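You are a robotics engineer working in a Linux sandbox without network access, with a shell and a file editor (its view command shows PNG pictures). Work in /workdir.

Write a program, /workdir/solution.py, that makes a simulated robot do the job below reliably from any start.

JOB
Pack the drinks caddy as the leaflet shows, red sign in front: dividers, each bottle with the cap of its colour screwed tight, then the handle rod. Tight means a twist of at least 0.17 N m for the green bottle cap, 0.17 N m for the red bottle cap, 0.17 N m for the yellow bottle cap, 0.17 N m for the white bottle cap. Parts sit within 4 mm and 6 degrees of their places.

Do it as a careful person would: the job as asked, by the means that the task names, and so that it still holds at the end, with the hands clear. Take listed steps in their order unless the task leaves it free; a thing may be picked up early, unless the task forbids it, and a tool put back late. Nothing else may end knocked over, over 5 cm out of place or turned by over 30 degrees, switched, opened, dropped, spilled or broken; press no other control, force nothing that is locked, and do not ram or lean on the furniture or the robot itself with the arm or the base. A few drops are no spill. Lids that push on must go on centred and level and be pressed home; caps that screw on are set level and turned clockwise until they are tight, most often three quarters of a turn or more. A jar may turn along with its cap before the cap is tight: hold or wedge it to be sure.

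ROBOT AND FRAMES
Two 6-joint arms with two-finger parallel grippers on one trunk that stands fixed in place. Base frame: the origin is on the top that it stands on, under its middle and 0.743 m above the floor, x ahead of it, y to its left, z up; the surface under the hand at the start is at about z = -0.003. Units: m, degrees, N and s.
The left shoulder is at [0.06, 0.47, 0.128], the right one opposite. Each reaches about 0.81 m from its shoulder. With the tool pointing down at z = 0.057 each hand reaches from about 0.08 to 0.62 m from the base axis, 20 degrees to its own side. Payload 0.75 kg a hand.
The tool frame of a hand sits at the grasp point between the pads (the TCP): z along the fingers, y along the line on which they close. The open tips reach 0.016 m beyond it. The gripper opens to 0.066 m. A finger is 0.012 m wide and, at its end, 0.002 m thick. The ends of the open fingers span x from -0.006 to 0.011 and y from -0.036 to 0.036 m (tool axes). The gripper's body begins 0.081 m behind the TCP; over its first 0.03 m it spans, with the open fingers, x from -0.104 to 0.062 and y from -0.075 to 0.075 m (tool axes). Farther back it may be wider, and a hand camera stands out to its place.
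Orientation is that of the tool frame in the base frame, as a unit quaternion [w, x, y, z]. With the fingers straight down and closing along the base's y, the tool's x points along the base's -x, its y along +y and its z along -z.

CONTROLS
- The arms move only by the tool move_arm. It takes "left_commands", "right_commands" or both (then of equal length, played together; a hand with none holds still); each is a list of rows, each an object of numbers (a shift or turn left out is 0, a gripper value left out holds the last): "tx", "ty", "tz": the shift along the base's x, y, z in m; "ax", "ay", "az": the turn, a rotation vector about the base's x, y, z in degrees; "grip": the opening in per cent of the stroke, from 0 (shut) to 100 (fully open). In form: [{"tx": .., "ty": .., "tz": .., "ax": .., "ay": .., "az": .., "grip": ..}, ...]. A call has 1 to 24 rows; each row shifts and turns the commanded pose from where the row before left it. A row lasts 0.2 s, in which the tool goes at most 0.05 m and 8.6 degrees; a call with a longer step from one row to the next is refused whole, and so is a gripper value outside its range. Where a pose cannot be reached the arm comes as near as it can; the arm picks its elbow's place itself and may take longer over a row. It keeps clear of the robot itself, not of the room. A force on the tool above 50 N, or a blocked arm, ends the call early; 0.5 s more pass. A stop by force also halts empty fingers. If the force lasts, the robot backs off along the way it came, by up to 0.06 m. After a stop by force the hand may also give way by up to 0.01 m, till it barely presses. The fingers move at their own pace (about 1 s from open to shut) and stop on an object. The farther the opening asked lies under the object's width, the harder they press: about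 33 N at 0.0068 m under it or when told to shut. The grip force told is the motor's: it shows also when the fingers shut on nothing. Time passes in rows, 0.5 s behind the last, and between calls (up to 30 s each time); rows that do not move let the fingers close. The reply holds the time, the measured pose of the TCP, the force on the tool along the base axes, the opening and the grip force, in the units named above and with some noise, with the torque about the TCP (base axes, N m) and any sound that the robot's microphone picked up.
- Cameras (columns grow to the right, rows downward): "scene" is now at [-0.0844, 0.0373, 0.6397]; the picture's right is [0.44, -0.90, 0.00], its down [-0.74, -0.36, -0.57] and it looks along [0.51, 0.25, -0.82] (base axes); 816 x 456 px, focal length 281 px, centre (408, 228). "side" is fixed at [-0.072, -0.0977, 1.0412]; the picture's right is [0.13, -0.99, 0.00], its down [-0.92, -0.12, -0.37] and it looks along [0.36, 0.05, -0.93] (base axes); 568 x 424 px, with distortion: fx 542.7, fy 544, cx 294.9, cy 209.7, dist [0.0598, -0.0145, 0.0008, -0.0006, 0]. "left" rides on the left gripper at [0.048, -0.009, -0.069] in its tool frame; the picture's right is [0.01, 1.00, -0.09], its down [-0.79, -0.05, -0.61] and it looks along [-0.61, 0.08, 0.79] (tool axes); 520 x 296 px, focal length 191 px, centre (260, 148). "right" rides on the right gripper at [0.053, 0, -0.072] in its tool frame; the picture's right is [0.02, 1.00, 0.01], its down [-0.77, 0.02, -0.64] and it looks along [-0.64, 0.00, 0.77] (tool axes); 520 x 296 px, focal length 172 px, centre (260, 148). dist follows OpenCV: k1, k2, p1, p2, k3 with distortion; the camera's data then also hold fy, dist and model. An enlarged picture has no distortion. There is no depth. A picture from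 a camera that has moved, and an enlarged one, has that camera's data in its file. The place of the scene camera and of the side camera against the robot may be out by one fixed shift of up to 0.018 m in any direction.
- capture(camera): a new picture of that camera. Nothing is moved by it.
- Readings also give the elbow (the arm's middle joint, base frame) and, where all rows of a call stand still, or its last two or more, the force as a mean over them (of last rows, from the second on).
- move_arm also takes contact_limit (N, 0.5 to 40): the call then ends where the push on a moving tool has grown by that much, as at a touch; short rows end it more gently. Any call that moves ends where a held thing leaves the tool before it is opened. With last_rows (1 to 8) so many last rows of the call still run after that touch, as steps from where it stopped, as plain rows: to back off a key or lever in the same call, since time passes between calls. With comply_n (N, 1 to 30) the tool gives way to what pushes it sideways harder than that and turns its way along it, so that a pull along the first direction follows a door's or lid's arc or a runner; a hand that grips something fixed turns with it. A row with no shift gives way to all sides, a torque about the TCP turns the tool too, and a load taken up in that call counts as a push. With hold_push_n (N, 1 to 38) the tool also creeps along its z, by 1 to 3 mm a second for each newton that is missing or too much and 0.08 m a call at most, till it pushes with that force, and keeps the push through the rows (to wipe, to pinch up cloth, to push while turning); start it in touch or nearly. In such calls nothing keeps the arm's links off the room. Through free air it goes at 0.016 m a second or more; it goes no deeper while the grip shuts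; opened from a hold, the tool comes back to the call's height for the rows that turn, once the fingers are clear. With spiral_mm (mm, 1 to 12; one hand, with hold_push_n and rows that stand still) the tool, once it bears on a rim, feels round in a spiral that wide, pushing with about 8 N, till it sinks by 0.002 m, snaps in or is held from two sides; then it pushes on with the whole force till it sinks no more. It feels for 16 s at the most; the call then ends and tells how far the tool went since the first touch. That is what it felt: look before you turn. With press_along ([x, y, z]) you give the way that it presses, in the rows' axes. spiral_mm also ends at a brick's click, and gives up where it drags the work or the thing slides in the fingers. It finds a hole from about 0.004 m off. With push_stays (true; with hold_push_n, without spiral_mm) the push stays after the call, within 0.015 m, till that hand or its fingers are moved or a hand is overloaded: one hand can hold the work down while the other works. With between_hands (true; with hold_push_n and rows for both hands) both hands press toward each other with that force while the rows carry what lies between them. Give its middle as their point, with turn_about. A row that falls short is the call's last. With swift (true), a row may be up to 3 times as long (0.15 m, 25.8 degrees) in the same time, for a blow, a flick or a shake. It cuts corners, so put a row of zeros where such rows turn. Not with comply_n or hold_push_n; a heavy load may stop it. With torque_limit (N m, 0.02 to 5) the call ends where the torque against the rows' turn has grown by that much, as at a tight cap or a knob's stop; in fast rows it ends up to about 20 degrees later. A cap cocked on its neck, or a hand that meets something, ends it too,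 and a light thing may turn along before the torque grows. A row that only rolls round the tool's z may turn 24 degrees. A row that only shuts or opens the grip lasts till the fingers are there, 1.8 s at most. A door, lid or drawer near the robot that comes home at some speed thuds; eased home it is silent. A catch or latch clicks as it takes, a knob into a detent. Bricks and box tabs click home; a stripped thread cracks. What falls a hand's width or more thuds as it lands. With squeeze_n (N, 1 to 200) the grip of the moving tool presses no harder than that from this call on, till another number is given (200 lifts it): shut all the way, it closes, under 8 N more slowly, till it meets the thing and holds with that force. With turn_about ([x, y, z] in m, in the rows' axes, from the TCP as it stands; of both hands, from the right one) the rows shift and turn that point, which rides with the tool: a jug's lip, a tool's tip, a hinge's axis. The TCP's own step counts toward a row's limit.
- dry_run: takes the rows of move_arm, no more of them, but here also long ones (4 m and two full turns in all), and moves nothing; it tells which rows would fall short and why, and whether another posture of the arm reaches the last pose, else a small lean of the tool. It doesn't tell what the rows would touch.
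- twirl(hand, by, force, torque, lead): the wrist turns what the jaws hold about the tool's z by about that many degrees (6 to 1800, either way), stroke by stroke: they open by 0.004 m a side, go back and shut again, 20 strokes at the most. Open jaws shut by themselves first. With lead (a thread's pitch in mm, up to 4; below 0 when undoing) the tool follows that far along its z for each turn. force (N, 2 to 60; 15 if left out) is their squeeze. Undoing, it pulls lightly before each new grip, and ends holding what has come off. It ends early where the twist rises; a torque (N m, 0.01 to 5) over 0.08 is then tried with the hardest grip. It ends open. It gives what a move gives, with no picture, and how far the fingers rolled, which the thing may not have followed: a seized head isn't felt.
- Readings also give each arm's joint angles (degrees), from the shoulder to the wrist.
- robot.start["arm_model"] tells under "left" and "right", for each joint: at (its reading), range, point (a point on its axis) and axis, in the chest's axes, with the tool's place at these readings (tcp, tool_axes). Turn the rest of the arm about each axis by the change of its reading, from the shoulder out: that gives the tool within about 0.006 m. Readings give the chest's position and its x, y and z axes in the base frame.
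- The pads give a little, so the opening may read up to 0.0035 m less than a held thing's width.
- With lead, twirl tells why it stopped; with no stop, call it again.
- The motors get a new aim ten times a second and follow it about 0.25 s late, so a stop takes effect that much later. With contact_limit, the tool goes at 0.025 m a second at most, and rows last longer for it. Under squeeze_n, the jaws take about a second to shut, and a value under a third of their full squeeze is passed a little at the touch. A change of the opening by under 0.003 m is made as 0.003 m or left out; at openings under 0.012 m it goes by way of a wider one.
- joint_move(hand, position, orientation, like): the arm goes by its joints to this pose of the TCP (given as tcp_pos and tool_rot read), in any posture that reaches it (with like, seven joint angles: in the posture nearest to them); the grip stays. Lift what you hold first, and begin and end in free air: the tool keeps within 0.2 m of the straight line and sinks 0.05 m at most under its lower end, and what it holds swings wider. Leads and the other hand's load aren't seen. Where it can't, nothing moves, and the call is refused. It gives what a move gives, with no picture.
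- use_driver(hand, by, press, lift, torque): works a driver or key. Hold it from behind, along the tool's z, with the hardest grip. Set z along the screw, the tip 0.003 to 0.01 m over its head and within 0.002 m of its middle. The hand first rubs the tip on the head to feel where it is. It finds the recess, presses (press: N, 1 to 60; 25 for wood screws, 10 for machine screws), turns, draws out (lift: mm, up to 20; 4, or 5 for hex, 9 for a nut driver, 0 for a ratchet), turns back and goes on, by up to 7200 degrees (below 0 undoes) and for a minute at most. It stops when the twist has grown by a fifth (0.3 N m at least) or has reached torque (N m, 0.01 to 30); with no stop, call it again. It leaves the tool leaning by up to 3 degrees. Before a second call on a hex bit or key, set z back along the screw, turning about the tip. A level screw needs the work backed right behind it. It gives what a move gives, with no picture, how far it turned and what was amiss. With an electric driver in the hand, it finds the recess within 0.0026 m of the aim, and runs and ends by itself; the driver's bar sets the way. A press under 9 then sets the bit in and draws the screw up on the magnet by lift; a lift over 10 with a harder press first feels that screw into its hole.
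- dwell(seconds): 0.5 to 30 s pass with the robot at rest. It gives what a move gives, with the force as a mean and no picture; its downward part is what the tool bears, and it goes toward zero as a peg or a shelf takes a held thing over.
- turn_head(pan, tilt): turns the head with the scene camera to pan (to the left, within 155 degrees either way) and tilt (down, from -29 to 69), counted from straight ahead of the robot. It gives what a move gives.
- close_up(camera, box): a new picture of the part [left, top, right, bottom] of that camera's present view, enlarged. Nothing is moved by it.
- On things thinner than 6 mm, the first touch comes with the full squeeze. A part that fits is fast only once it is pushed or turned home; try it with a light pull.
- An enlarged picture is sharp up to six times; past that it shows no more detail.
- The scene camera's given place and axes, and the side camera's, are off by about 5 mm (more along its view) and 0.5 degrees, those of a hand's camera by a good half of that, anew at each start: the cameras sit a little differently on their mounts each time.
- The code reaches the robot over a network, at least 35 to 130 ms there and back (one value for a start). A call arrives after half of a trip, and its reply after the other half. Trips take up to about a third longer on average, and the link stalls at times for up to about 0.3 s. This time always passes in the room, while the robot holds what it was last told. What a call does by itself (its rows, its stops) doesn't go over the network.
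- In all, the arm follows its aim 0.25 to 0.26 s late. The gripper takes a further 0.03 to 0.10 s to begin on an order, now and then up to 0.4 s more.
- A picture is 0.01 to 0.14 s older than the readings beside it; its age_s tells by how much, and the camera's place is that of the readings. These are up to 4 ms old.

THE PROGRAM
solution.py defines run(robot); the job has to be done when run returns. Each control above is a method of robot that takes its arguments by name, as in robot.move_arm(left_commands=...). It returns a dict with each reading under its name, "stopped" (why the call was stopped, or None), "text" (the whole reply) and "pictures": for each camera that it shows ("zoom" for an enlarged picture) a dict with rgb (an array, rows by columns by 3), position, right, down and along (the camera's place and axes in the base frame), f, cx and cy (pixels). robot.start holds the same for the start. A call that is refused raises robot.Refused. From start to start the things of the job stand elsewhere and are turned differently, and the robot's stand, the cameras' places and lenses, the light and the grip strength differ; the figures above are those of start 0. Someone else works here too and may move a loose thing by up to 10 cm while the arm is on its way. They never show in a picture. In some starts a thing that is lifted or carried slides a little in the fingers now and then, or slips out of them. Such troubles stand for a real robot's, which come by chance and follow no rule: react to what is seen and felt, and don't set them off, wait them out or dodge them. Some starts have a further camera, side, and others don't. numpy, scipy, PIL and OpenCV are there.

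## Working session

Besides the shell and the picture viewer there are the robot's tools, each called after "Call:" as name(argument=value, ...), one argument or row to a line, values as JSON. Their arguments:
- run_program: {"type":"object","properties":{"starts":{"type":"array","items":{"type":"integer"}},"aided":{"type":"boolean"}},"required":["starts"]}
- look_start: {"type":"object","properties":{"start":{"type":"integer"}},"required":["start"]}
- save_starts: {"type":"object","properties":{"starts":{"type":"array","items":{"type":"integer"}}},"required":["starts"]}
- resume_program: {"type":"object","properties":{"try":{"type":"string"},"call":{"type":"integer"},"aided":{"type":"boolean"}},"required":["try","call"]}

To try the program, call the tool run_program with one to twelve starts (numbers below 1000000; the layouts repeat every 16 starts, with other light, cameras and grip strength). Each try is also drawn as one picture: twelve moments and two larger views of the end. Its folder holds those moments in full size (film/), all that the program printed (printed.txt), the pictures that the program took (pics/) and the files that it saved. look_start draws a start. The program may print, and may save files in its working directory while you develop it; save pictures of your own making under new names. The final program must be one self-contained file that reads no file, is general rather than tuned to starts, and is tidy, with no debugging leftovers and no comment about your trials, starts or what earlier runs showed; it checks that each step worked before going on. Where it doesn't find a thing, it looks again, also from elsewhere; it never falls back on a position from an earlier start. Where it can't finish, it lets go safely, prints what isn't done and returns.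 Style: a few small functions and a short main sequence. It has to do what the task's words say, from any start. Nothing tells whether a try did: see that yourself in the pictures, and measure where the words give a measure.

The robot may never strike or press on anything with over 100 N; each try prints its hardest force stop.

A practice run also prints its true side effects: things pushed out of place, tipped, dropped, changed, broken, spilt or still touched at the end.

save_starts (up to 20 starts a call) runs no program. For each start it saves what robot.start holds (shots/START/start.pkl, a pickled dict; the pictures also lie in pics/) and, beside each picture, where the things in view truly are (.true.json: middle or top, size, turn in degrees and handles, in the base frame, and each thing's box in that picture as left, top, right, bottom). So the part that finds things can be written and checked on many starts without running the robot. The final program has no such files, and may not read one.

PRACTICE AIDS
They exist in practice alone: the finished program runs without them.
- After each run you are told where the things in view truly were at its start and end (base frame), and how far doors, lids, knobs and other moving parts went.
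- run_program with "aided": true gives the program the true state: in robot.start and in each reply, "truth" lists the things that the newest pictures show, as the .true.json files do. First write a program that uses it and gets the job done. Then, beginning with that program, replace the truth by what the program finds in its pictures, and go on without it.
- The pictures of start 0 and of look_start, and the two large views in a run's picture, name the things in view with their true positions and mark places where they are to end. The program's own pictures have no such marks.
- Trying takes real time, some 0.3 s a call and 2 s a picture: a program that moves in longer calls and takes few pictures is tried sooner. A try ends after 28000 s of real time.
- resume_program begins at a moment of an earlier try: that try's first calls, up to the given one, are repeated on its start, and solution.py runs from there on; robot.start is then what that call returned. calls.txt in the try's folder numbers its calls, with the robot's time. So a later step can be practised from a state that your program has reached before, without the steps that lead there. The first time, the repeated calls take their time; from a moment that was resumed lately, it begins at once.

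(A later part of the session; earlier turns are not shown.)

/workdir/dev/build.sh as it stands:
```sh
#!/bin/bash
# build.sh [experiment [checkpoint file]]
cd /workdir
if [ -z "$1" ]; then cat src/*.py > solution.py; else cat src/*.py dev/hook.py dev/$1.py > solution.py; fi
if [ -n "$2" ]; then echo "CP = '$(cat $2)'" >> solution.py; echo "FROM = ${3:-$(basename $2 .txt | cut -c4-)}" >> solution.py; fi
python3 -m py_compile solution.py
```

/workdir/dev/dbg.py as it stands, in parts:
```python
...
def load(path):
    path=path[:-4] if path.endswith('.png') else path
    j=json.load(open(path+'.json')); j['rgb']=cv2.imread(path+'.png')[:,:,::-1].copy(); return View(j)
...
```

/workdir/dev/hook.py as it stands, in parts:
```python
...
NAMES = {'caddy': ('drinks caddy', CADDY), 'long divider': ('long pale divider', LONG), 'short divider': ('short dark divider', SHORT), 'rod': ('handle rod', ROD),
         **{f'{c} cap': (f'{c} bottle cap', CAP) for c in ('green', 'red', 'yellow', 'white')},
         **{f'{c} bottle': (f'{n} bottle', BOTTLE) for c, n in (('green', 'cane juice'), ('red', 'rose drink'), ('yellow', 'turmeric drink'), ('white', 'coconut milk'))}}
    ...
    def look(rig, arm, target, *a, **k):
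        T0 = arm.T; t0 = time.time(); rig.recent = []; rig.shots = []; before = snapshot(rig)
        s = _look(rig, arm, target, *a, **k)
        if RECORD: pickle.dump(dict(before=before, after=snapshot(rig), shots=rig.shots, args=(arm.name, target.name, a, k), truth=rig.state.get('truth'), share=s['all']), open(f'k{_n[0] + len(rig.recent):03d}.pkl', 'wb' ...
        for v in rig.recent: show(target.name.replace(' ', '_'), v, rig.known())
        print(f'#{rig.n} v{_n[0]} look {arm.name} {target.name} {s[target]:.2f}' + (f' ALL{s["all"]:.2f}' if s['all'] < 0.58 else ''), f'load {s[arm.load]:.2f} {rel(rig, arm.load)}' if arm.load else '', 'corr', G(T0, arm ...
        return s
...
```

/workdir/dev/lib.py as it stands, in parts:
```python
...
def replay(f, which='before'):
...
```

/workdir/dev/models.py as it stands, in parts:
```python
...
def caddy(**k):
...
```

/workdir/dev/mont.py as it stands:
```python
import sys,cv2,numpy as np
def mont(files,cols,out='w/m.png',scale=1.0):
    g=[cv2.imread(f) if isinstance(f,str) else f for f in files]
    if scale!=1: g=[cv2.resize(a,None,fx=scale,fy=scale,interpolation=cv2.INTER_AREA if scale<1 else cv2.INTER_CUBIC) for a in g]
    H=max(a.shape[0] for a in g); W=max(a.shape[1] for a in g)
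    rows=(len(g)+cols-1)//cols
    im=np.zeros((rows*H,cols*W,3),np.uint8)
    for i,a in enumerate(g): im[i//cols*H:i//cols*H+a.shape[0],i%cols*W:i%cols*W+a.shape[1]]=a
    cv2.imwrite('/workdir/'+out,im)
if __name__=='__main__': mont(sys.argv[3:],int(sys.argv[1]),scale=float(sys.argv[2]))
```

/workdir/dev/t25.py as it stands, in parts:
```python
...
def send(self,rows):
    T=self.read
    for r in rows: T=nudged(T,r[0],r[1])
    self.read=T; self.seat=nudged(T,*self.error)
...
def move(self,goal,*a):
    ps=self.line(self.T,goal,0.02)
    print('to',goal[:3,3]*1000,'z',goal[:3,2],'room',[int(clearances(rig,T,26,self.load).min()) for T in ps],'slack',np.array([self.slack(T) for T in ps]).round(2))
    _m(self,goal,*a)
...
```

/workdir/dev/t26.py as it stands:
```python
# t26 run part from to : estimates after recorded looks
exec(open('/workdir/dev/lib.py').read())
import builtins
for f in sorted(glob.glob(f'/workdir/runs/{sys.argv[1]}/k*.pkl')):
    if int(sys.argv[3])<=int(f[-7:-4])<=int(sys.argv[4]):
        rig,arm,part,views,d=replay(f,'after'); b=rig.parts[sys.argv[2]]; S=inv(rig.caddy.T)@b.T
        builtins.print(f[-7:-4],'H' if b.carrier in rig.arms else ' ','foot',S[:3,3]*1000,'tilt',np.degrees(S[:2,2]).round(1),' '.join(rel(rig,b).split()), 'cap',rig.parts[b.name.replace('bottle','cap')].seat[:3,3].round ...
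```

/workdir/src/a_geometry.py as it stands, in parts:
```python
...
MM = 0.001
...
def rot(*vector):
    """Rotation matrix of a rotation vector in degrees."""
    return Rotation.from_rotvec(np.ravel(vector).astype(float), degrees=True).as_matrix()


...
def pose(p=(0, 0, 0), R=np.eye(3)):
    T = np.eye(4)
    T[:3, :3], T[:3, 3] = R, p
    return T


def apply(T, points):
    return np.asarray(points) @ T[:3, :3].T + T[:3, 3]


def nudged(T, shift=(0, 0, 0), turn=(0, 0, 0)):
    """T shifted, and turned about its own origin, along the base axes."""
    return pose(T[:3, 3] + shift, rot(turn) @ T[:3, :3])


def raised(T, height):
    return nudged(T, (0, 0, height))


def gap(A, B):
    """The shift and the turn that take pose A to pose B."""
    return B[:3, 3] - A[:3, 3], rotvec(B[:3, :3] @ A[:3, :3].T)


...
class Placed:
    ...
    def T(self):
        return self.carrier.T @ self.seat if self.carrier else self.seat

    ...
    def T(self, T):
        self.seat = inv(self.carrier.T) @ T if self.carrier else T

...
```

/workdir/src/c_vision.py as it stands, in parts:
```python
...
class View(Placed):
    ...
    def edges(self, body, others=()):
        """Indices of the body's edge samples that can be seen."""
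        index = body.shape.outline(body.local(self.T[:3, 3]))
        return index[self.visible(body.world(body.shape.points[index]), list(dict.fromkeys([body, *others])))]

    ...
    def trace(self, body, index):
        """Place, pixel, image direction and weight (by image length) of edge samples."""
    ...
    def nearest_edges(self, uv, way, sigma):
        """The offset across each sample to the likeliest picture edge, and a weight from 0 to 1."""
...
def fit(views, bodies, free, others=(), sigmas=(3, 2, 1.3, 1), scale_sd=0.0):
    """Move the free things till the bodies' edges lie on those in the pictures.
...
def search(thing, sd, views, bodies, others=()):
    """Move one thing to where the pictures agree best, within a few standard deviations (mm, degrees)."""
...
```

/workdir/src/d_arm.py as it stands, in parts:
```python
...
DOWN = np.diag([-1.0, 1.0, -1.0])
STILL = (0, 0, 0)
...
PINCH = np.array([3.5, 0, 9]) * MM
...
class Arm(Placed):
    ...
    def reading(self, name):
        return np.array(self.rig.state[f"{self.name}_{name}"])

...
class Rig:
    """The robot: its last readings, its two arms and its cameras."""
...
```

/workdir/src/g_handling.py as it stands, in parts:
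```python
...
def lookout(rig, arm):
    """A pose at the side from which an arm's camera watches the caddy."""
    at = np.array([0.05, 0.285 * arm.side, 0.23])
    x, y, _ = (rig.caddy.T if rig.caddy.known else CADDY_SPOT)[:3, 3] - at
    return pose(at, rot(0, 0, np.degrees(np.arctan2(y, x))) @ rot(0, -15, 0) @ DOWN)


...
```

```bash
cd /workdir && python3 dev/t26.py 032_start3 "yellow bottle" 330 440 | sed 's/foot.*est/est/; s/ cap.*//' | awk 'NR%5!=2 && NR%5!=3'; sed -n '/CHECKPOINT 17 /,/CHECKPOINT 18 /p' runs/032_start3/log.txt | grep settle | tr '\n' ' ' | sed 's/  */ /g'
```

```text
330   est [-31.26 28.56 77.08 0.57] true [-31.51 28.55 74. -2. ] tilt 0
336 H est [-30.96 29.47 76.58 -0.92] true [-31.51 28.55 74. -2. ] tilt 0
338 H est [-33.05 23.96 76.86 -1.86] true [-31.56 25.55 74. -5. ] tilt 1
340   est [-31.79 31.45 77.94 3.47] true [-31.44 32.55 74. 0. ] tilt 0
346 H est [-32.69 30.51 76.4 1.57] true [-31.44 32.55 74. 0. ] tilt 0
348 H est [-32.68 29.33 77.43 0.41] true [-32.49 29.57 75. -2. ] tilt 3
351   est [-30.99 25.48 75.58 1.06] true [-30.56 25.54 74. -3. ] tilt 0
357 H est [-32.39 24.25 76.08 -1.53] true [-30.56 25.54 74. -3. ] tilt 0
359 H est [-31.61 28.58 77.34 0.34] true [-31.51 28.55 76. -1. ] tilt 3
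361   est [-32.96 29.51 76.93 -0.65] true [-32.49 29.57 74. -2. ] tilt 0
367 H est [-32.41 29.92 76.66 -0.9 ] true [-32.51 28.57 74. -2. ] tilt 0
369 H est [-34.53 26.01 77.78 -0.52] true [-34.54 26.61 75. -1. ] tilt 0
371   est [-33.05 31.33 77.52 1.8 ] true [-32.45 31.57 74. -1. ] tilt 0
377 H est [-34.09 30.42 76.38 0.11] true [-32.45 31.57 74. -1. ] tilt 0
379 H est [-32.89 29.06 77.12 0.21] true [-32.49 29.57 75. -3. ] tilt 2
381   est [-29.37 28.29 77.15 -2.7 ] true [-29.52 27.52 74. -4. ] tilt 0
387 H est [-29.63 28.13 76.54 -3.92] true [-29.52 27.52 74. -4. ] tilt 0
389 H est [-32.18 28.83 77.86 -0.35] true [-32.52 27.57 75. 0. ] tilt 1
392   est [-33. 25.84 75.71 3.06] true [-32.56 25.57 74. 0. ] tilt 0
398 H est [-34.19 24.3 76.4 1. ] true [-32.56 25.57 74. 0. ] tilt 0
400 H est [-32.23 29.24 77.3 0.74] true [-31.49 29.55 75. -1. ] tilt 2
402   est [-31.82 29.01 76.76 1.78] true [-31.51 28.55 74. -1. ] tilt 0
408 H est [-31.55 29.33 76.16 -0.07] true [-31.51 28.55 74. -1. ] tilt 0
410 H est [-33.52 28.04 77.09 -0.29] true [-33.54 26.59 75. -1. ] tilt 1
412   est [-34.11 29.02 76.67 1.21] true [-34.52 27.61 74. 0. ] tilt 0
418 H est [-32.58 28.67 76.54 1.11] true [-32.52 27.57 74. 0. ] tilt 0
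420 H est [-33.05 28.41 76.64 -0.42] true [-33.54 26.59 74. -1. ] tilt 1
422   est [-33.97 25.51 76.75 2.62] true [-33.56 25.59 74. -1. ] tilt 0
428 H est [-33.47 27.04 76.07 4.82] true [-33.56 25.59 74. -1. ] tilt 0
430 H est [-34.32 28.75 77.59 0.07] true [-34.52 27.61 75. -4. ] tilt 1
433   est [-33.3 24.9 75.8 0.72] true [-33.58 24.59 74. -4. ] tilt 0
439 H est [-33.66 26.44 76.17 -3.77] true [-33.56 25.59 74. -4. ] tilt 0
settle 6 [-0.1 -0.5 0.2] settle 5 [-0.1 0.2 -0.6] settle 8 [-1. 1.1 2.2] settle 2 [-0.6 0.3 0.1] settle 8 [2.1 1.4 1.4] settle 8 [ 0.2 -2.3 -1.1] settle 8 [ 0.4 -0.7 0. ] settle 8 [2.5 1.1 0.6] settle 5 [0.7 0. 0.1] settle 8 [-0.3 -0.4 1.3] settle 8 [ 0.2 -0.8 0.1] settle 8 [-0.9 -1.8 -0.5] settle 8 [ 0.1 -0.6 0.2] settle 8 [1. 3.6 0.8] settle 3 [-0.4 0.1 0.4] settle 8 [-0.1 -0.8 -0.3] settle 6 [ 0.2 -0.5 0.4] settle 8 [-0.2 0.7 0.6] settle 8 [ 0.2 -0.5 1.1] settle 3 [0.5 0. 0.2] settle 8 [0.1 0.3 1.6] settle 0 [ 0.1 -0.3 -0.1] settle 8 [-1.1 -2.3 0.8] settle 8 [ 0.6 -0.7 0.2] settle 8 [-0.9 -0.5 1.8] settle 7 [ 0.3 0. -0.1] settle 8 [-1.2 2.1 1.7] settle 1 [0.1 0.2 0.2] settle 4 [ 0.2 -0.5 -0.2] settle 8 [-0.6 -0.7 0.5] 
```

```bash
cd /workdir && ls runs | head -30 | tr '\n' ' '; ls dev; for r in runs/00[1-4]*; do echo $r; wc $r/printed.txt; done; head -c 2500 runs/002*/printed.txt
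```

```text
002_start1 004_start1 005_start1 006_start9 007_start5 008_start5 009_start16 009_start17 009_start18 009_start19 009_start20 009_start21 009_start22 009_start23 010_start24 010_start25 010_start26 010_start27 010_start28 010_start29 010_start30 010_start31 011_start0 011_start1 011_start6 011_start9 012_start0 012_start1 012_start6 012_start9 b.sh
base.py
brief.py
build.sh
dbg.py
e1.py
e10.py
e11.py
e12.py
e2.py
e3.py
e4.py
e5.py
e6.py
e7.py
e8.py
e9.py
ed.py
hook.py
lib.py
mock.py
models.py
mont.py
t1.py
t10.py
t11.py
t12.py
t13.py
t14.py
t15.py
t16.py
t17.py
t18.py
t19.py
t2.py
t20.py
t21.py
t22.py
t23.py
t24.py
t25.py
t26.py
t3.py
t4.py
t5.py
t6.py
t7.py
t8.py
t9.py
tw.py
vis.py
runs/002_start1
  61  945 7606 runs/002_start1/printed.txt
runs/004_start1
  31  266 1687 runs/004_start1/printed.txt
dict_keys(['stopped', 'text', 'time_s', 'left_tcp_pos', 'left_tool_rot', 'left_ft_force', 'left_moment', 'left_grip_width', 'left_grasp_force', 'left_joint angles', 'left_elbow', 'right_tcp_pos', 'right_tool_rot', 'right_ft_force', 'right_moment', 'right_grip_width', 'right_grasp_force', 'right_joint angles', 'right_elbow', 'chest position', 'chest axes', 'head pan, tilt', 'truth', 'pictures', 'arm_model'])
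['Refused', 'start']
[{'name': 'drinks caddy', 'centre': [0.206, -0.065, 0.099], 'size': [0.149, 0.123, 0.208], 'yaw': -76.0, 'tilt': 0, 'foot_top_z': [-0.005, 0.203]}, {'name': 'long pale divider', 'centre': [0.256, 0.25, 0.041], 'size': [0.128, 0.005, 0.071], 'yaw': -47.0, 'tilt': 0, 'foot_top_z': [0.006, 0.076]}, {'name': 'short dark divider', 'centre': [0.27, 0.174, 0.041], 'size': [0.106, 0.005, 0.071], 'yaw': -178.0, 'tilt': 0, 'foot_top_z': [0.006, 0.076]}, {'name': 'cane juice bottle', 'centre': [0.45, -0.132, 0.066], 'size': [0.053, 0.043, 0.132], 'yaw': -124.0, 'tilt': 0, 'foot_top_z': [0.0, 0.133]}, {'name': 'rose drink bottle', 'centre': [0.432, -0.022, 0.066], 'size': [0.053, 0.043, 0.132], 'yaw': 8.0, 'tilt': 0, 'foot_top_z': [0.0, 0.133]}, {'name': 'turmeric drink bottle', 'centre': [0.366, -0.117, 0.066], 'size': [0.053, 0.043, 0.132], 'yaw': 117.0, 'tilt': 0, 'foot_top_z': [0.0, 0.133]}, {'name': 'coconut milk bottle', 'centre': [0.364, -0.042, 0.066], 'size': [0.053, 0.043, 0.132], 'yaw': -84.0, 'tilt': 0, 'foot_top_z': [0.0, 0.133]}, {'name': 'handle rod', 'centre': [0.263, 0.323, 0.025], 'size': [0.178, 0.014, 0.014], 'yaw': -178.0, 'tilt': 0, 'foot_top_z': [0.017, 0.032]}, {'name': 'green bottle cap', 'centre': [0.308, 0.107, 0.015], 'size': [0.037, 0.037, 0.019], 'yaw': 113.0, 'tilt': 0, 'foot_top_z': [0.006, 0.025]}, {'name': 'red bottle cap', 'centre': [0.252, 0.109, 0.015], 'size': [0.037, 0.037, 0.019], 'yaw': -36.0, 'tilt': 0, 'foot_top_z': [0.006, 0.025]}, {'name': 'yellow bottle cap', 'centre': [0.192, 0.106, 0.015], 'size': [0.037, 0.037, 0.019], 'yaw': 157.0, 'tilt': 0, 'foot_top_z': [0.006, 0.025]}, {'name': 'white bottle cap', 'centre': [0.374, 0.1, 0.015], 'size': [0.037, 0.037, 0.019], 'yaw': -162.0, 'tilt': 0, 'foot_top_z': [0.006, 0.025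]}, {'name': 'bottle tray', 'centre': [0.406, -0.09, 0.002], 'size': [0.177, 0.177, 0.015], 'yaw': -82.0, 'tilt': 0, 'foot_top_z': [-0.005, 0.01]}, {'name': 'divider board', 'centre': [0.268, 0.211, 0.009], 'size': [0.267, 0.31, 0.028], 'yaw': 2.0, 'tilt': 0, 'foot_top_z': [-0.005, 0.0
```

```bash
cd /workdir && cat > dev/e13.py <<'E'
@guarded
def run(robot):
    rig = Rig(robot); arm = rig.right
    for a in rig.arms: a.move(raised(a.T, 0.04))
    rig.left.move(lookout(rig, rig.left))
    P = pose((0.16, -0.2, 0.16), rot(0, 0, 120) @ DOWN)
    arm.move(nudged(P, (0, -0.08, 0.12))); P = nudged(P, (0, -0.08, 0)); arm.move(P)
    T0 = arm.T
    def now(): s, t = gap(T0, arm.T); return np.r_[s * 1000, t].round(1)
    def line(tag): print(tag, ' '.join(f'{v:.1f}' for v in now()), '|', ' '.join(f'{v:.1f}' for v in (arm.reading('joint angles') - q0)[[0, 1, 3, 4, 5, 6]]))
    q0 = arm.reading('joint angles')
    for _ in range(3): arm.send([(STILL, STILL)]); line('still')
    for ax in (2, 0, 1):
        for s, n in ((-1, 8), (1, 12)):
            for _ in range(n): arm.send([(np.eye(3)[ax] * s * MM, STILL)]); line(f'{"xyz"[ax]}{s:+d}')
    for _ in range(4): arm.send([((0, 0, 0.012), STILL), (STILL, STILL), *[((0, 0, -0.004), STILL)] * 3]); line('bounce')
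    for d in ((1, 0, 0), (1, 0, 0), (0, 1, 0), (0, 1, 0), (-2, 0, 0), (0, -2, 0)):
        arm.send([(np.array(d) * MM + (0, 0, 0.012), STILL), (STILL, STILL), *[((0, 0, -0.004), STILL)] * 3]); line(f'bounce {d}')
E
dev/build.sh e13
```

```text
(no output)
```

Call:
run_program(
  starts=[3],
  aided=true,
)

```text
start 3: the program ran to its end; ended at 74 s after 78 calls; force stops 0; side effects: none; picture: runs/033_start3/film.png
truly, at the start (base frame, m): drinks caddy middle [0.187, -0.064, 0.101], turned -112.0 degrees; long pale divider middle [0.318, 0.244, 0.043], turned -146.0 degrees; short dark divider middle [0.311, 0.169, 0.043], turned 75.0 degrees; cane juice bottle middle [0.458, -0.074, 0.068], turned -7.0 degrees; rose drink bottle middle [0.342, -0.13, 0.068], turned 112.0 degrees; turmeric drink bottle middle [0.363, -0.047, 0.068], turned -143.0 degrees; coconut milk bottle middle [0.428, -0.15, 0.068], turned 130.0 degrees; handle rod middle [0.31, 0.316, 0.027], turned 175.0 degrees; green bottle cap middle [0.391, 0.135, 0.017], turned -135.0 degrees; red bottle cap middle [0.207, 0.113, 0.017], turned 113.0 degrees; yellow bottle cap middle [0.267, 0.074, 0.017], turned 172.0 degrees; white bottle cap middle [0.321, 0.09, 0.017], turned 0.0 degrees; divider board middle [0.301, 0.204, 0.011], turned -5.0 degrees; packed snack box middle [0.643, 0.174, 0.22], turned -92.0 degrees; bottle tray middle [0.403, -0.091, 0.004], turned -99.0 degrees; packed snack box middle [0.654, 0.171, 0.168], turned -95.0 degrees
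truly, at the end (base frame, m): drinks caddy middle [0.187, -0.064, 0.101], turned -112.0 degrees; long pale divider middle [0.318, 0.244, 0.043], turned -146.0 degrees; short dark divider middle [0.311, 0.169, 0.043], turned 75.0 degrees; cane juice bottle middle [0.458, -0.074, 0.068], turned -7.0 degrees; rose drink bottle middle [0.342, -0.13, 0.068], turned 112.0 degrees; turmeric drink bottle middle [0.363, -0.047, 0.068], turned -143.0 degrees; coconut milk bottle middle [0.428, -0.15, 0.068], turned 130.0 degrees; handle rod middle [0.31, 0.316, 0.027], turned 175.0 degrees; green bottle cap middle [0.391, 0.135, 0.017], turned -135.0 degrees; red bottle cap middle [0.207, 0.113, 0.017], turned 113.0 degrees; yellow bottle cap middle [0.267, 0.074, 0.017], turned 172.0 degrees; white bottle cap middle [0.321, 0.09, 0.017], turned 0.0 degrees; divider board middle [0.301, 0.204, 0.011], turned -5.0 degrees; bottle tray middle [0.403, -0.091, 0.004], turned -99.0 degrees
2 | 1.8 -0.7 0.5 0.0 0.7 1.7
x+1 -7.3 -2.2 -0.5 -0.5 0.3 0.0 | 1.5 -0.7 0.5 0.0 0.7 1.5
x+1 -6.4 -2.7 -0.3 -0.5 0.3 0.0 | 1.3 -0.7 0.5 0.0 0.7 1.2
x+1 -5.0 -3.5 -0.4 -0.5 0.3 0.0 | 0.8 -0.7 0.5 0.0 0.7 0.7
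x+1 -5.0 -3.5 -0.4 -0.5 0.3 0.0 | 0.8 -0.7 0.5 0.0 0.7 0.7
x+1 -4.2 -3.9 -0.6 -0.5 0.3 0.0 | 0.5 -0.7 0.5 0.0 0.7 0.4
x+1 -3.2 -4.2 -0.6 -0.5 0.3 0.2 | 0.2 -0.7 0.5 0.0 0.7 0.1
x+1 -2.5 -4.2 -0.6 -0.6 0.3 0.2 | 0.1 -0.5 0.4 0.0 0.7 -0.1
x+1 -1.6 -4.0 -0.7 -0.6 0.3 0.2 | -0.1 -0.4 0.3 0.0 0.7 -0.2
x+1 -0.8 -3.7 -0.7 -0.6 0.3 0.0 | -0.3 -0.2 0.2 0.0 0.7 -0.4
x+1 0.7 -4.0 -0.3 -0.5 0.3 0.0 | -0.6 -0.3 0.2 0.0 0.7 -0.7
y-1 1.7 -4.7 -0.3 -0.5 0.3 0.0 | -0.9 -0.3 0.2 -0.1 0.7 -1.0
y-1 1.7 -4.7 -0.3 -0.5 0.3 0.0 | -0.9 -0.3 0.2 -0.1 0.7 -1.0
y-1 1.8 -4.8 -0.3 -0.5 0.3 0.0 | -1.0 -0.3 0.2 -0.1 0.7 -1.0
y-1 2.3 -5.3 -0.3 -0.6 0.3 0.0 | -1.2 -0.3 0.2 -0.1 0.7 -1.3
y-1 2.3 -5.4 0.0 -0.5 0.3 0.0 | -1.2 -0.4 0.2 -0.1 0.7 -1.3
y-1 2.8 -5.8 0.5 -0.3 0.2 0.1 | -1.4 -0.5 0.2 -0.1 0.7 -1.5
y-1 3.1 -6.2 0.6 -0.3 0.2 0.1 | -1.6 -0.5 0.2 -0.1 0.7 -1.7
y-1 3.5 -7.0 1.0 -0.2 0.1 0.1 | -1.7 -0.8 0.3 -0.1 0.7 -1.8
y+1 3.5 -7.0 0.9 -0.2 0.1 0.1 | -1.7 -0.8 0.3 -0.1 0.8 -1.8
y+1 3.4 -6.9 0.9 -0.2 0.1 0.1 | -1.7 -0.8 0.3 -0.1 0.8 -1.8
y+1 2.5 -6.6 0.9 -0.2 0.1 0.1 | -1.4 -0.8 0.3 -0.1 0.8 -1.6
y+1 2.4 -6.5 0.9 -0.2 0.1 0.1 | -1.4 -0.8 0.3 -0.1 0.8 -1.5
y+1 2.6 -6.4 0.2 -0.4 0.2 0.1 | -1.4 -0.6 0.3 -0.1 0.8 -1.5
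y+1 2.2 -5.8 -0.4 -0.5 0.3 0.2 | -1.2 -0.4 0.3 -0.1 0.7 -1.4
y+1 1.8 -5.4 -0.7 -0.6 0.3 0.2 | -1.1 -0.3 0.3 -0.1 0.7 -1.2
y+1 2.1 -5.1 -1.1 -0.6 0.3 0.2 | -1.1 -0.2 0.3 -0.1 0.6 -1.2
y+1 1.5 -3.5 -0.7 -0.5 0.3 0.0 | -0.8 -0.1 0.1 0.0 0.5 -0.8
y+1 1.8 -3.1 -1.2 -0.6 0.3 0.0 | -0.8 0.1 0.1 0.0 0.5 -0.8
y+1 2.1 -1.9 -0.7 -0.6 0.3 0.0 | -0.7 0.4 -0.2 0.0 0.5 -0.7
y+1 1.2 -0.9 -1.2 -0.7 0.2 0.2 | -0.3 0.5 -0.2 0.0 0.4 -0.5
bounce 2.6 2.0 3.0 -0.1 0.1 0.2 | -0.3 0.5 -1.0 0.0 0.5 -0.4
bounce 2.7 3.0 3.9 0.1 0.1 0.2 | -0.2 0.6 -1.3 0.0 0.6 -0.3
bounce 2.6 2.6 3.1 0.0 0.0 0.0 | -0.2 0.6 -1.1 0.0 0.6 -0.3
bounce 2.4 2.4 2.4 -0.1 0.1 0.1 | -0.2 0.6 -1.0 0.0 0.4 -0.3
bounce (1, 0, 0) 3.6 3.0 3.9 0.0 0.0 0.0 | -0.4 0.7 -1.3 0.0 0.6 -0.5
bounce (1, 0, 0) 4.3 2.4 4.0 0.0 0.0 0.0 | -0.7 0.7 -1.3 -0.1 0.6 -0.7
bounce (0, 1, 0) 4.2 2.7 3.6 0.0 0.0 0.0 | -0.6 0.7 -1.3 0.0 0.5 -0.6
bounce (0, 1, 0) 4.9 3.8 3.7 0.1 -0.1 -0.0 | -0.6 1.0 -1.5 0.0 0.4 -0.7
bounce (-2, 0, 0) 3.1 4.3 2.9 -0.1 0.1 0.1 | -0.2 1.0 -1.4 0.0 0.4 -0.3
bounce (0, -2, 0) 2.4 2.8 2.4 -0.2 0.1 0.2 | -0.2 0.8 -1.1 0.0 0.5 -0.3
```

```bash
cd /workdir && cat runs/033_start3/log.txt
```

```text
cat: runs/033_start3/log.txt: No such file or directory
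```

```bash
cd /workdir && head -34 runs/033_start3/printed.txt
```

```text
still 0.1 0.1 -0.6 0.0 0.0 0.0 | 0.0 0.0 0.1 0.0 -0.1 -0.1
still 0.1 0.1 -0.6 0.0 0.0 0.0 | 0.0 0.0 0.1 0.0 -0.1 -0.1
still 0.1 0.1 -0.6 0.0 0.0 0.0 | 0.0 0.0 0.1 0.0 -0.1 -0.1
z-1 -0.2 0.2 -1.0 0.0 -0.0 0.1 | 0.1 0.0 0.1 0.0 -0.2 -0.1
z-1 -0.9 -0.3 -2.7 -0.1 0.1 0.1 | 0.2 0.0 0.4 0.0 -0.4 0.0
z-1 -1.1 -0.6 -3.7 -0.1 0.1 0.1 | 0.2 0.0 0.7 0.0 -0.6 0.0
z-1 -1.2 -0.7 -4.1 -0.1 0.1 0.1 | 0.2 0.0 0.7 0.0 -0.7 0.0
z-1 -1.3 -1.2 -5.8 -0.1 0.1 0.1 | 0.2 0.0 1.1 0.0 -1.0 0.0
z-1 -1.4 -1.2 -7.0 -0.1 0.1 0.1 | 0.2 0.0 1.3 0.0 -1.2 0.0
z-1 -1.2 -0.8 -7.4 0.1 0.1 0.2 | 0.2 0.0 1.4 0.0 -1.4 0.0
z-1 -1.4 -1.7 -8.8 -0.1 0.1 0.1 | 0.2 0.0 1.6 0.0 -1.6 0.0
z+1 -1.4 -1.7 -8.8 -0.1 0.1 0.1 | 0.2 0.0 1.6 0.0 -1.6 0.0
z+1 -1.3 -1.7 -8.8 -0.1 0.1 0.1 | 0.2 0.0 1.6 0.0 -1.6 0.0
z+1 -1.5 -1.9 -8.8 -0.1 0.1 0.1 | 0.2 0.0 1.6 0.0 -1.6 0.0
z+1 -1.9 -2.7 -8.9 -0.4 0.2 0.2 | 0.2 0.0 1.6 0.0 -1.2 0.0
z+1 -1.9 -2.7 -8.8 -0.4 0.2 0.2 | 0.2 0.0 1.6 0.0 -1.2 0.0
z+1 -2.4 -3.3 -8.0 -0.6 0.3 0.1 | 0.2 0.0 1.5 0.0 -0.9 0.0
z+1 -2.3 -3.2 -6.7 -0.7 0.4 0.2 | 0.2 0.0 1.2 0.0 -0.5 0.0
z+1 -2.6 -3.7 -6.3 -0.9 0.5 0.2 | 0.2 0.0 1.2 0.0 -0.2 0.0
z+1 -2.3 -3.2 -5.1 -0.7 0.4 0.2 | 0.2 0.0 1.0 0.0 -0.2 0.0
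z+1 -2.6 -3.6 -4.9 -0.9 0.5 0.1 | 0.2 0.0 0.9 0.0 0.1 0.0
z+1 -2.6 -3.6 -4.9 -0.9 0.5 0.1 | 0.2 0.0 0.9 0.0 0.1 0.0
z+1 -2.7 -4.0 -2.9 -0.9 0.5 0.1 | 0.2 -0.1 0.6 0.0 0.5 0.0
x-1 -3.0 -3.5 -2.5 -0.8 0.5 0.2 | 0.3 -0.1 0.5 0.0 0.6 0.2
x-1 -3.2 -3.5 -2.4 -0.8 0.5 0.2 | 0.4 -0.2 0.5 0.0 0.6 0.3
x-1 -4.2 -2.9 -2.4 -0.8 0.5 0.2 | 0.6 -0.2 0.5 0.0 0.6 0.5
x-1 -5.4 -2.5 -2.0 -0.8 0.5 0.0 | 1.0 -0.3 0.5 0.0 0.7 0.9
x-1 -5.5 -2.5 -1.7 -0.8 0.5 0.0 | 1.0 -0.4 0.5 0.0 0.7 1.0
x-1 -6.5 -2.8 -1.0 -0.7 0.4 0.0 | 1.3 -0.5 0.5 0.0 0.7 1.2
x-1 -7.3 -2.1 -1.1 -0.8 0.3 0.0 | 1.5 -0.5 0.5 0.0 0.7 1.4
x-1 -8.2 -1.7 -0.3 -0.5 0.3 0.2 | 1.8 -0.7 0.5 0.0 0.7 1.7
x+1 -8.3 -1.7 -0.3 -0.5 0.3 0.2 | 1.8 -0.7 0.5 0.0 0.7 1.7
x+1 -8.3 -1.8 -0.3 -0.5 0.3 0.2 | 1.8 -0.7 0.5 0.0 0.7 1.7
x+1 -7.3 -2.2 -0.5 -0.5 0.3 0.0 | 1.5 -0.7 0.5 0.0 0.7 1.5
```

```bash
cd /workdir && cat > dev/t27.py <<'E'
# evidence of alias switches in recorded looks
exec(open('/workdir/dev/lib.py').read())
import builtins,re; print=builtins.print
def resolve(views, body, others):
    start, results = body.T, []
    for alias in [np.eye(4), *body.shape.aliases] if body.shape.aliases else ():
        body.T, found, total = start @ alias, 0, 0
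        fit(views, [body], {body: [1, 1, 1, 0.1, 0.1, 5]}, others, (1.5,))
        for view in views:
            _, uv, way, length = view.trace(body, view.edges(body, others))
            if len(uv): found += length @ view.nearest_edges(uv, way, 1)[1]; total += length.sum()
        results.append((found-0.35*total, found, total, body.T))
    if results:
        b=max(results,key=lambda r:r[0]); a=results[0]
        print('  ',body.name,'held' if body.carrier in rig.arms else 'in' if body.carrier else 'loose',f'{a[0]:.0f} ({a[1]/a[2]:.2f} of {a[2]:.0f}) -> {b[0]:.0f} ({b[1]/b[2]:.2f} of {b[2]:.0f})',np.round(np.r_[gap(start,b[3])[0]*1000,gap(start,b[3])[1][2]]), 'z over table',round((start[2,3]-rig.caddy.T[2,3])*1000),end='')
        body.T=b[3] if b[0]>a[0]+1 else start
for run in sys.argv[1:]:
    run,*ks=run.split(':'); L=open(f'/workdir/runs/{run}/log.txt').read().splitlines()
    ks=ks or [re.search(r' v(\d+) ',next(x for x in L[i:] if ' look ' in x))[1] for i,l in enumerate(L) if l.startswith('ALIAS')]
    for k in ks:
        rig,arm,part,views,d=replay(f'/workdir/runs/{run}/k{int(k):03d}.pkl','before'); _,_,a,kw=d['args']
        print(run,k,end=''); s=look(rig,arm,part,*a,**kw); print('  arm err',(arm.error[0]*1000).round(),arm.error[1].round(1))
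E
python3 dev/t27.py 032_start{0,1,2,3} 031_start1:238:240:242:244:248 031_start2:76:77:78:80:82 2>&1 | cut -c1-220
```

```text
032_start0 12   long divider loose 29 (0.72 of 78) -> 33 (0.73 of 86) [-0.  1. 15. -0.] z over table 13  arm err [-2.  6.  1.] [ 3.  -0.9 -0.8]
032_start0 37   short divider loose 24 (0.78 of 55) -> 28 (0.84 of 57) [-0. -0. 15. -0.] z over table 14  arm err [-2.  4.  2.] [ 2.2 -2.2 -1.2]
032_start0 48   short divider held 27 (0.67 of 86) -> 31 (0.65 of 101) [-0. -0. -5. -0.] z over table 55  arm err [1. 1. 0.] [ 0.8 -2.8 -0.3]
032_start0 52   short divider held 27 (0.64 of 93) -> 30 (0.62 of 109) [-0.  0. -5. -0.] z over table 70  arm err [1. 1. 1.] [ 0.8 -2.8 -0. ]
032_start0 380   rod held 36 (0.81 of 78) -> 39 (0.85 of 78) [ 0. -6. -0.  0.] z over table 188  arm err [-1.  3. -1.] [ 2.7 -1.9 -0.3]
032_start1 277   white bottle held 0 (0.37 of 1) -> 2 (0.71 of 4) [ 0. -0.  0. 99.] z over table 12  arm err [5. 2. 1.] [1.8 0.5 3.6]
032_start2 36   long divider in 31 (0.73 of 81) -> 34 (0.66 of 109) [-1.  0.  5.  0.] z over table 8  arm err [-4. -1.  1.] [ 1.  -0.1  1.4]
032_start3 39   short divider loose 17 (0.87 of 33) -> 19 (0.89 of 34) [ 0.  0. 10.  0.] z over table 5  arm err [ 6. 11. -3.] [-1.3  5.   3.6]
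032_start3 224   white bottle in 10 (0.47 of 84) -> 11 (0.46 of 99) [ 0. -0. -0. 40.] z over table 10  arm err [5. 7. 2.] [0.7 5.1 0.4]
032_start3 467   white bottle in -1 (0.32 of 18) -> 1 (0.43 of 14) [-1.  0. -0. 60.] z over table 10  arm err [  1. -16.  -3.] [-1.7  2.3 -2.2]
031_start1 238   rod held 31 (0.80 of 70) -> 33 (0.82 of 71) [-1. 15. -0.  0.] z over table 197  arm err [-14.  11.   7.] [-1.8 -0.1  4.6]
031_start1 240   rod held 29 (0.81 of 61) -> 32 (0.87 of 61) [ 0. 12. -0.  0.] z over table 190  arm err [-12.  10.   7.] [-1.9  0.1  4.7]
031_start1 242   rod held 30 (0.83 of 62) -> 32 (0.89 of 60) [ 0. 15. -0. -0.] z over table 192  arm err [-12.  10.   7.] [-1.9  0.2  4.6]
031_start1 244   rod held 30 (0.84 of 61) -> 31 (0.83 of 64) [-0. -3.  0. -0.] z over table 190  arm err [-10.   9.   8.] [-1.7  0.2  4.7]
031_start1 248   rod held 26 (0.78 of 62) -> 27 (0.82 of 57) [ 0. 21. -0.  0.] z over table 190  arm err [-9.  9.  7.] [-1.7  0.4  4.5]
031_start2 76   red bottle held 30 (0.52 of 174) -> 33 (0.54 of 174) [ 1.  1. -0. 37.] z over table 105  arm err [ 8. -6. 18.] [-2.1 -0.9 -2.1]
Traceback (most recent call last):
  File "/workdir/dev/t27.py", line 21, in <module>
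    rig,arm,part,views,d=replay(f'/workdir/runs/{run}/k{int(k):03d}.pkl','before'); _,_,a,kw=d['args']
                         ~~~~~~^^^^^^^^^^^^^^^^^^^^^^^^^^^^^^^^^^^^^^^^^^^^^^^^^^^
  File "<string>", line 26, in replay
FileNotFoundError: [Errno 2] No such file or directory: '/workdir/runs/031_start2/k077.pkl'
```

```bash
cd /workdir && cat > dev/t28.py <<'E'
# pick errors: where the pinch really is on the part (part frame, mm) against where it was meant; arm errors at the two looks before
exec(open('/workdir/dev/lib.py').read())
import builtins; print=builtins.print
U=lambda s:pickle.loads(zlib.decompress(base64.b64decode(s)))
F=lambda v:','.join(f'{x:.0f}' for x in v)
for run in sys.argv[1:]:
    ds=[(f,pickle.load(open(f,'rb'))) for f in sorted(glob.glob(f'/workdir/runs/{run}/k*.pkl'))]; prev=None
    for i,(f,d) in enumerate(ds[:-2]):
        b=U(d['before']); loads=[(k,a[3]) for k,a in enumerate(b['arms']) if a[3]]
        if loads and loads!=prev:
            k,l=loads[0]; p=U(ds[i-1][1]['after'])
            if not p['parts'][l][3]:
                a=U(ds[i+1][1]['after']); S0,S1=b['parts'][l][0],a['parts'][l][0]
                t={x['name']:x for x in ds[i-1][1]['truth']}.get(NAMES[l][0])
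                e=lambda s:F(s['arms'][k][0][0]*1000)+'/'+F(s['arms'][k][0][1])
                dp=lambda s:F((s['parts'][l][0][:3,3]-(*t['centre'][:2],t['centre'][2] if l=='rod' else t['foot_top_z'][0]))*1000) if t else ''
                print(run[-1],f[-7:-4],f'{l:14s}','pinch',f'{F((apply(inv(S1),PINCH)-apply(inv(S0),PINCH))*1000):9s}',f'{F(gap(S0,S1)[1]):9s}','arm',e(U(ds[i-2][1]['before'])),e(U(ds[i-2][1]['after'])),e(p),e(a),'part',dp(U(ds[i-2][1]['before'])),dp(p))
        prev=loads
E
python3 dev/t28.py 032_start{0,1,2,3}
```

```text
0 007 caddy          pinch 0,0,1     0,-0,-0   arm -5,-5,1/-1,2,1 -5,0,3/0,2,1 -4,-0,3/-0,2,0 -7,-0,5/-0,2,-1 part -3,3,1 -3,3,1
0 014 long divider   pinch 0,0,16    0,0,0     arm 5,5,-1/-0,-2,-0 -2,6,0/3,-1,-1 -2,6,1/3,-1,-1 1,0,-2/1,-2,1 part -2,4,3 -3,4,19
0 040 short divider  pinch 1,-0,13   -3,-6,-1  arm 0,2,-3/2,-2,-0 -2,4,2/2,-2,-1 -2,5,1/2,-2,-1 0,1,1/1,-3,0 part -3,4,4 -5,4,19
0 131 green bottle   pinch -1,0,2    -0,-0,-1  arm -6,-8,-2/-1,2,0 -6,2,5/1,1,0 -5,-0,4/1,2,-0 -3,-5,2/0,2,1 part -7,4,7 -6,2,5
0 150 red bottle     pinch -0,2,-1   1,-0,-0   arm -3,-5,2/1,2,-0 -3,1,9/1,1,-1 -2,-1,9/2,1,-1 -2,-7,-3/-1,2,-0 part -5,2,4 -5,4,4
0 168 yellow bottle  pinch -2,-0,1   1,0,2     arm 1,-8,-3/-1,2,-0 8,-0,-0/3,3,2 4,-2,4/2,3,1 0,-7,4/2,3,-0 part 10,-1,5 1,1,3
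0 188 white bottle   pinch 2,-1,1    -0,3,-1   arm -7,2,4/0,1,-0 -1,-3,1/3,2,0 -2,-2,1/2,1,0 -3,-3,2/1,3,1 part -2,3,1 -2,2,1
0 206 green cap      pinch -0,-0,1   0,1,0     arm 4,-1,4/1,-2,1 -1,6,0/1,-2,-0 -1,5,-0/1,-2,-1 1,1,-3/2,-3,0 part -3,4,3 -3,3,4
0 220 red cap        pinch 0,1,2     -2,-3,-0  arm 0,1,-2/2,-3,1 -2,3,-4/3,-1,-1 -1,3,-3/3,-0,-1 -0,1,-2/1,-3,0 part -3,3,4 -1,2,4
0 234 yellow cap     pinch 0,-0,2    1,1,0     arm -0,0,-2/2,-3,0 -2,5,2/1,-3,-1 -1,4,3/2,-3,-1 0,1,-1/2,-2,0 part -2,3,3 -3,1,7
0 250 white cap      pinch 0,-0,4    1,1,0     arm 0,1,-2/2,-2,0 -2,4,-5/3,-1,-0 -2,5,-4/3,-2,-1 -2,1,-7/3,-2,1 part -3,3,4 -4,2,4
0 380 rod            pinch -6,-0,1   0,-0,-0   arm 4,-2,4/1,-2,0 2,6,-3/4,-2,-2 2,6,-4/4,-2,-2 -1,2,-1/3,-2,-0 part 1,7,-1 -2,8,-0
1 012 caddy          pinch -0,1,6    0,-1,-0   arm 7,3,-2/1,0,1 6,2,-1/2,1,1 6,2,-0/1,1,1 4,3,1/1,1,1 part 7,-2,-2 7,-2,-2
1 019 long divider   pinch 0,-0,2    1,-0,-0   arm -2,-3,-1/-2,1,1 1,-4,-0/-2,0,2 2,-4,-1/-2,0,2 2,-7,1/-1,1,1 part 3,-3,-2 3,-1,-0
1 043 short divider  pinch -1,-0,-1  0,-1,-0   arm 2,-6,2/-1,1,1 -1,-3,-3/-2,1,1 0,-4,-0/-2,1,1 1,-6,-2/-2,1,1 part 5,-2,-4 4,-1,-1
1 059 green bottle   pinch -2,1,6    -1,1,-2   arm 3,-2,-1/1,1,1 5,2,3/1,-0,1 5,-0,2/1,-0,1 4,-0,2/1,1,1 part 4,1,1 6,-2,1
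1 077 red bottle     pinch 0,-1,1    -4,1,-4   arm 3,-0,2/2,1,1 5,1,3/1,-1,1 6,-1,2/1,-1,0 2,-2,-2/1,1,1 part 7,-0,-2 5,-1,-0
1 099 yellow bottle  pinch 0,0,2     -0,-0,-0  arm 3,2,1/2,0,1 3,2,2/1,-0,1 4,2,1/0,1,1 2,-2,2/2,-0,1 part 6,-1,-1 7,-2,5
1 117 white bottle   pinch 3,-1,-0   -0,1,-0   arm 3,-1,2/2,0,1 2,-1,1/2,-1,1 2,-2,1/3,-1,1 3,-2,-1/2,1,1 part 5,-0,-0 4,-2,1
1 135 green cap      pinch 1,-1,1    -1,-5,-0  arm -5,-7,1/-1,1,1 2,-7,1/-1,0,1 1,-6,-0/-1,-0,1 1,-7,1/-1,0,1 part 7,-4,-4 5,-3,-1
1 151 red cap        pinch 1,1,1     -0,1,0    arm 1,-5,1/-2,1,1 2,-9,1/-1,-0,1 4,-10,1/-1,0,1 1,-4,3/-3,1,1 part 5,-4,-3 7,-6,-1
1 165 yellow cap     pinch -1,2,3    -1,2,-0   arm 2,-5,3/-2,1,1 0,-10,1/-0,0,2 -0,-10,3/-0,0,2 2,-6,0/-1,1,1 part 6,-6,-2 4,-3,2
1 181 white cap      pinch -3,5,9    0,3,-2    arm 1,-6,1/-1,0,1 4,-5,-0/-2,0,1 3,-5,1/-2,-0,1 4,-4,2/-3,1,0 part 5,-3,-3 1,2,4
2 007 caddy          pinch -0,-1,2   -0,-0,-0  arm -0,-3,2/-2,0,-2 -3,-10,-2/-1,0,-2 -2,-10,-2/-1,0,-2 -2,-6,-5/-2,-0,-2 part -6,-5,4 -6,-5,4
2 014 long divider   pinch -1,0,1    1,-1,1    arm 1,3,-3/1,-0,2 0,-3,-6/1,1,2 0,-3,-7/1,1,2 -3,-1,-1/1,-0,2 part -2,-6,-5 -1,-6,-5
2 069 short divider  pinch -0,-0,-0  1,0,0     arm -4,-2,-1/1,0,1 -1,-5,-7/1,2,2 -1,-4,-7/1,2,1 -3,0,-2/-0,-0,1 part -1,-5,-8 -2,-6,-5
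2 085 green bottle   pinch 0,-0,-1   -0,0,-0   arm -2,1,4/-3,-0,-3 -4,-11,-4/-1,-1,-1 -0,-10,-6/-2,1,-1 -1,-7,-3/-2,0,-2 part -4,-6,-1 -2,-8,-1
2 101 red bottle     pinch -2,-0,1   -1,1,-2   arm -2,-7,-1/-2,-0,-2 0,-13,2/-2,3,-2 -1,-14,1/-2,2,-2 -2,-6,0/-2,-0,-3 part -1,-7,-4 -4,-13,7
2 122 yellow bottle  pinch -0,0,-0   -1,-0,-1  arm 6,-6,-3/-3,3,-3 3,-7,-8/-1,1,-1 2,-8,-8/-1,1,-1 -4,-6,-2/-2,0,-2 part -1,-5,-3 -1,-5,-3
2 138 white bottle   pinch -2,1,2    -1,2,-1   arm -4,-7,-2/-2,0,-1 -3,-3,5/-2,-0,-0 -2,-7,5/-2,1,-1 -5,-9,1/-2,-1,-2 part -4,-6,-0 -5,-5,10
2 156 green cap      pinch -2,1,7    -1,-4,-1  arm 1,-5,-2/1,-1,2 0,-2,-9/0,2,2 -0,-2,-9/1,1,3 -4,-2,-1/1,-0,1 part -1,-5,-7 -7,-4,-2
2 170 red cap        pinch -1,0,1    2,0,-0    arm -4,-1,-1/1,-1,1 1,2,-1/-0,1,1 1,-0,-3/-1,1,2 -3,-2,-2/1,0,2 part -2,-5,-6 -6,-4,-0
2 184 yellow cap     pinch -0,0,2    -0,1,-0   arm -3,-1,-2/1,0,2 -3,-1,-0/0,0,2 -4,-5,-1/1,-0,2 -6,-1,-1/1,0,2 part -2,-6,-5 -6,-7,2
2 200 white cap      pinch 0,0,3     -1,3,-0   arm -6,-0,-1/1,0,2 -5,-4,-3/-0,1,2 -5,-3,-1/-0,1,2 -5,-0,-2/2,1,1 part -2,-6,-5 -7,-7,5
2 279 rod            pinch 1,-0,1    -0,-0,0   arm -1,-4,-3/1,-1,2 2,-1,-13/1,-1,1 3,-0,-11/1,-2,1 -4,-6,-2/1,1,1 part -1,-5,-8 -2,-5,-7
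3 009 caddy          pinch -0,-2,-2  -0,0,0    arm -1,15,2/3,4,3 3,8,-1/1,4,3 3,7,0/1,4,3 3,8,-4/1,4,3 part -3,-5,-3 -3,-5,-3
3 016 long divider   pinch 0,0,2     -0,-0,-0  arm 3,8,-4/1,4,3 5,3,-5/-2,5,3 6,4,-5/-2,5,4 2,6,2/1,4,3 part 2,-4,-7 6,-1,-8
3 042 short divider  pinch 0,-0,6    0,-2,0    arm 3,7,-1/1,5,3 6,11,-3/-1,5,4 6,12,-2/-1,5,4 5,8,-3/1,4,4 part 4,-3,-10 4,2,3
3 058 green bottle   pinch 1,-1,0    0,-0,0    arm 0,-16,-3/-2,1,-2 7,-20,-11/1,3,-1 7,-15,-4/2,5,0 5,-13,-5/-1,0,-5 part 5,-8,-9 1,-8,-9
3 076 red bottle     pinch -1,-0,-1  -0,-0,-1  arm 11,-16,-6/-1,1,-4 3,-14,-5/-1,3,-2 3,-15,-6/-1,3,-2 1,-13,1/-3,2,-2 part 0,-7,-6 0,-6,-7
3 094 yellow bottle  pinch -2,0,2    -0,1,-1   arm 1,-14,-1/-3,1,-2 4,-12,-6/-1,3,-2 4,-14,-8/-1,3,-2 -0,-14,-1/-1,2,-2 part 0,-6,-6 -0,-6,-6
3 115 white bottle   pinch -2,0,2    -1,1,-1   arm 1,-12,-2/-2,3,-1 3,-16,-1/-1,4,-3 2,-17,-2/-1,4,-3 1,-14,1/-1,3,-2 part -1,-8,-4 -1,-11,-1
3 133 green cap      pinch -2,4,3    0,7,-1    arm 2,11,-5/3,3,3 10,0,-11/-0,8,3 9,0,-9/4,8,5 4,8,1/2,4,3 part 5,-3,-11 3,-4,-7
3 149 red cap        pinch 1,1,3     1,-4,0    arm 4,9,1/1,4,3 3,2,-6/-0,4,5 4,2,-5/0,5,5 6,10,-4/0,5,3 part 1,-4,-8 1,-6,-6
3 163 yellow cap     pinch 1,0,1     0,2,0     arm 5,10,-3/0,5,3 5,5,-8/0,4,5 5,5,-8/1,4,5 2,7,1/1,4,3 part 2,-5,-8 3,-4,-9
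3 179 white cap      pinch -1,-0,2   -9,-2,-6  arm 2,7,1/1,4,3 10,11,-12/-4,8,4 13,12,-10/-6,12,8 5,9,-2/-0,6,3 part 3,-5,-9 2,-5,-6
```

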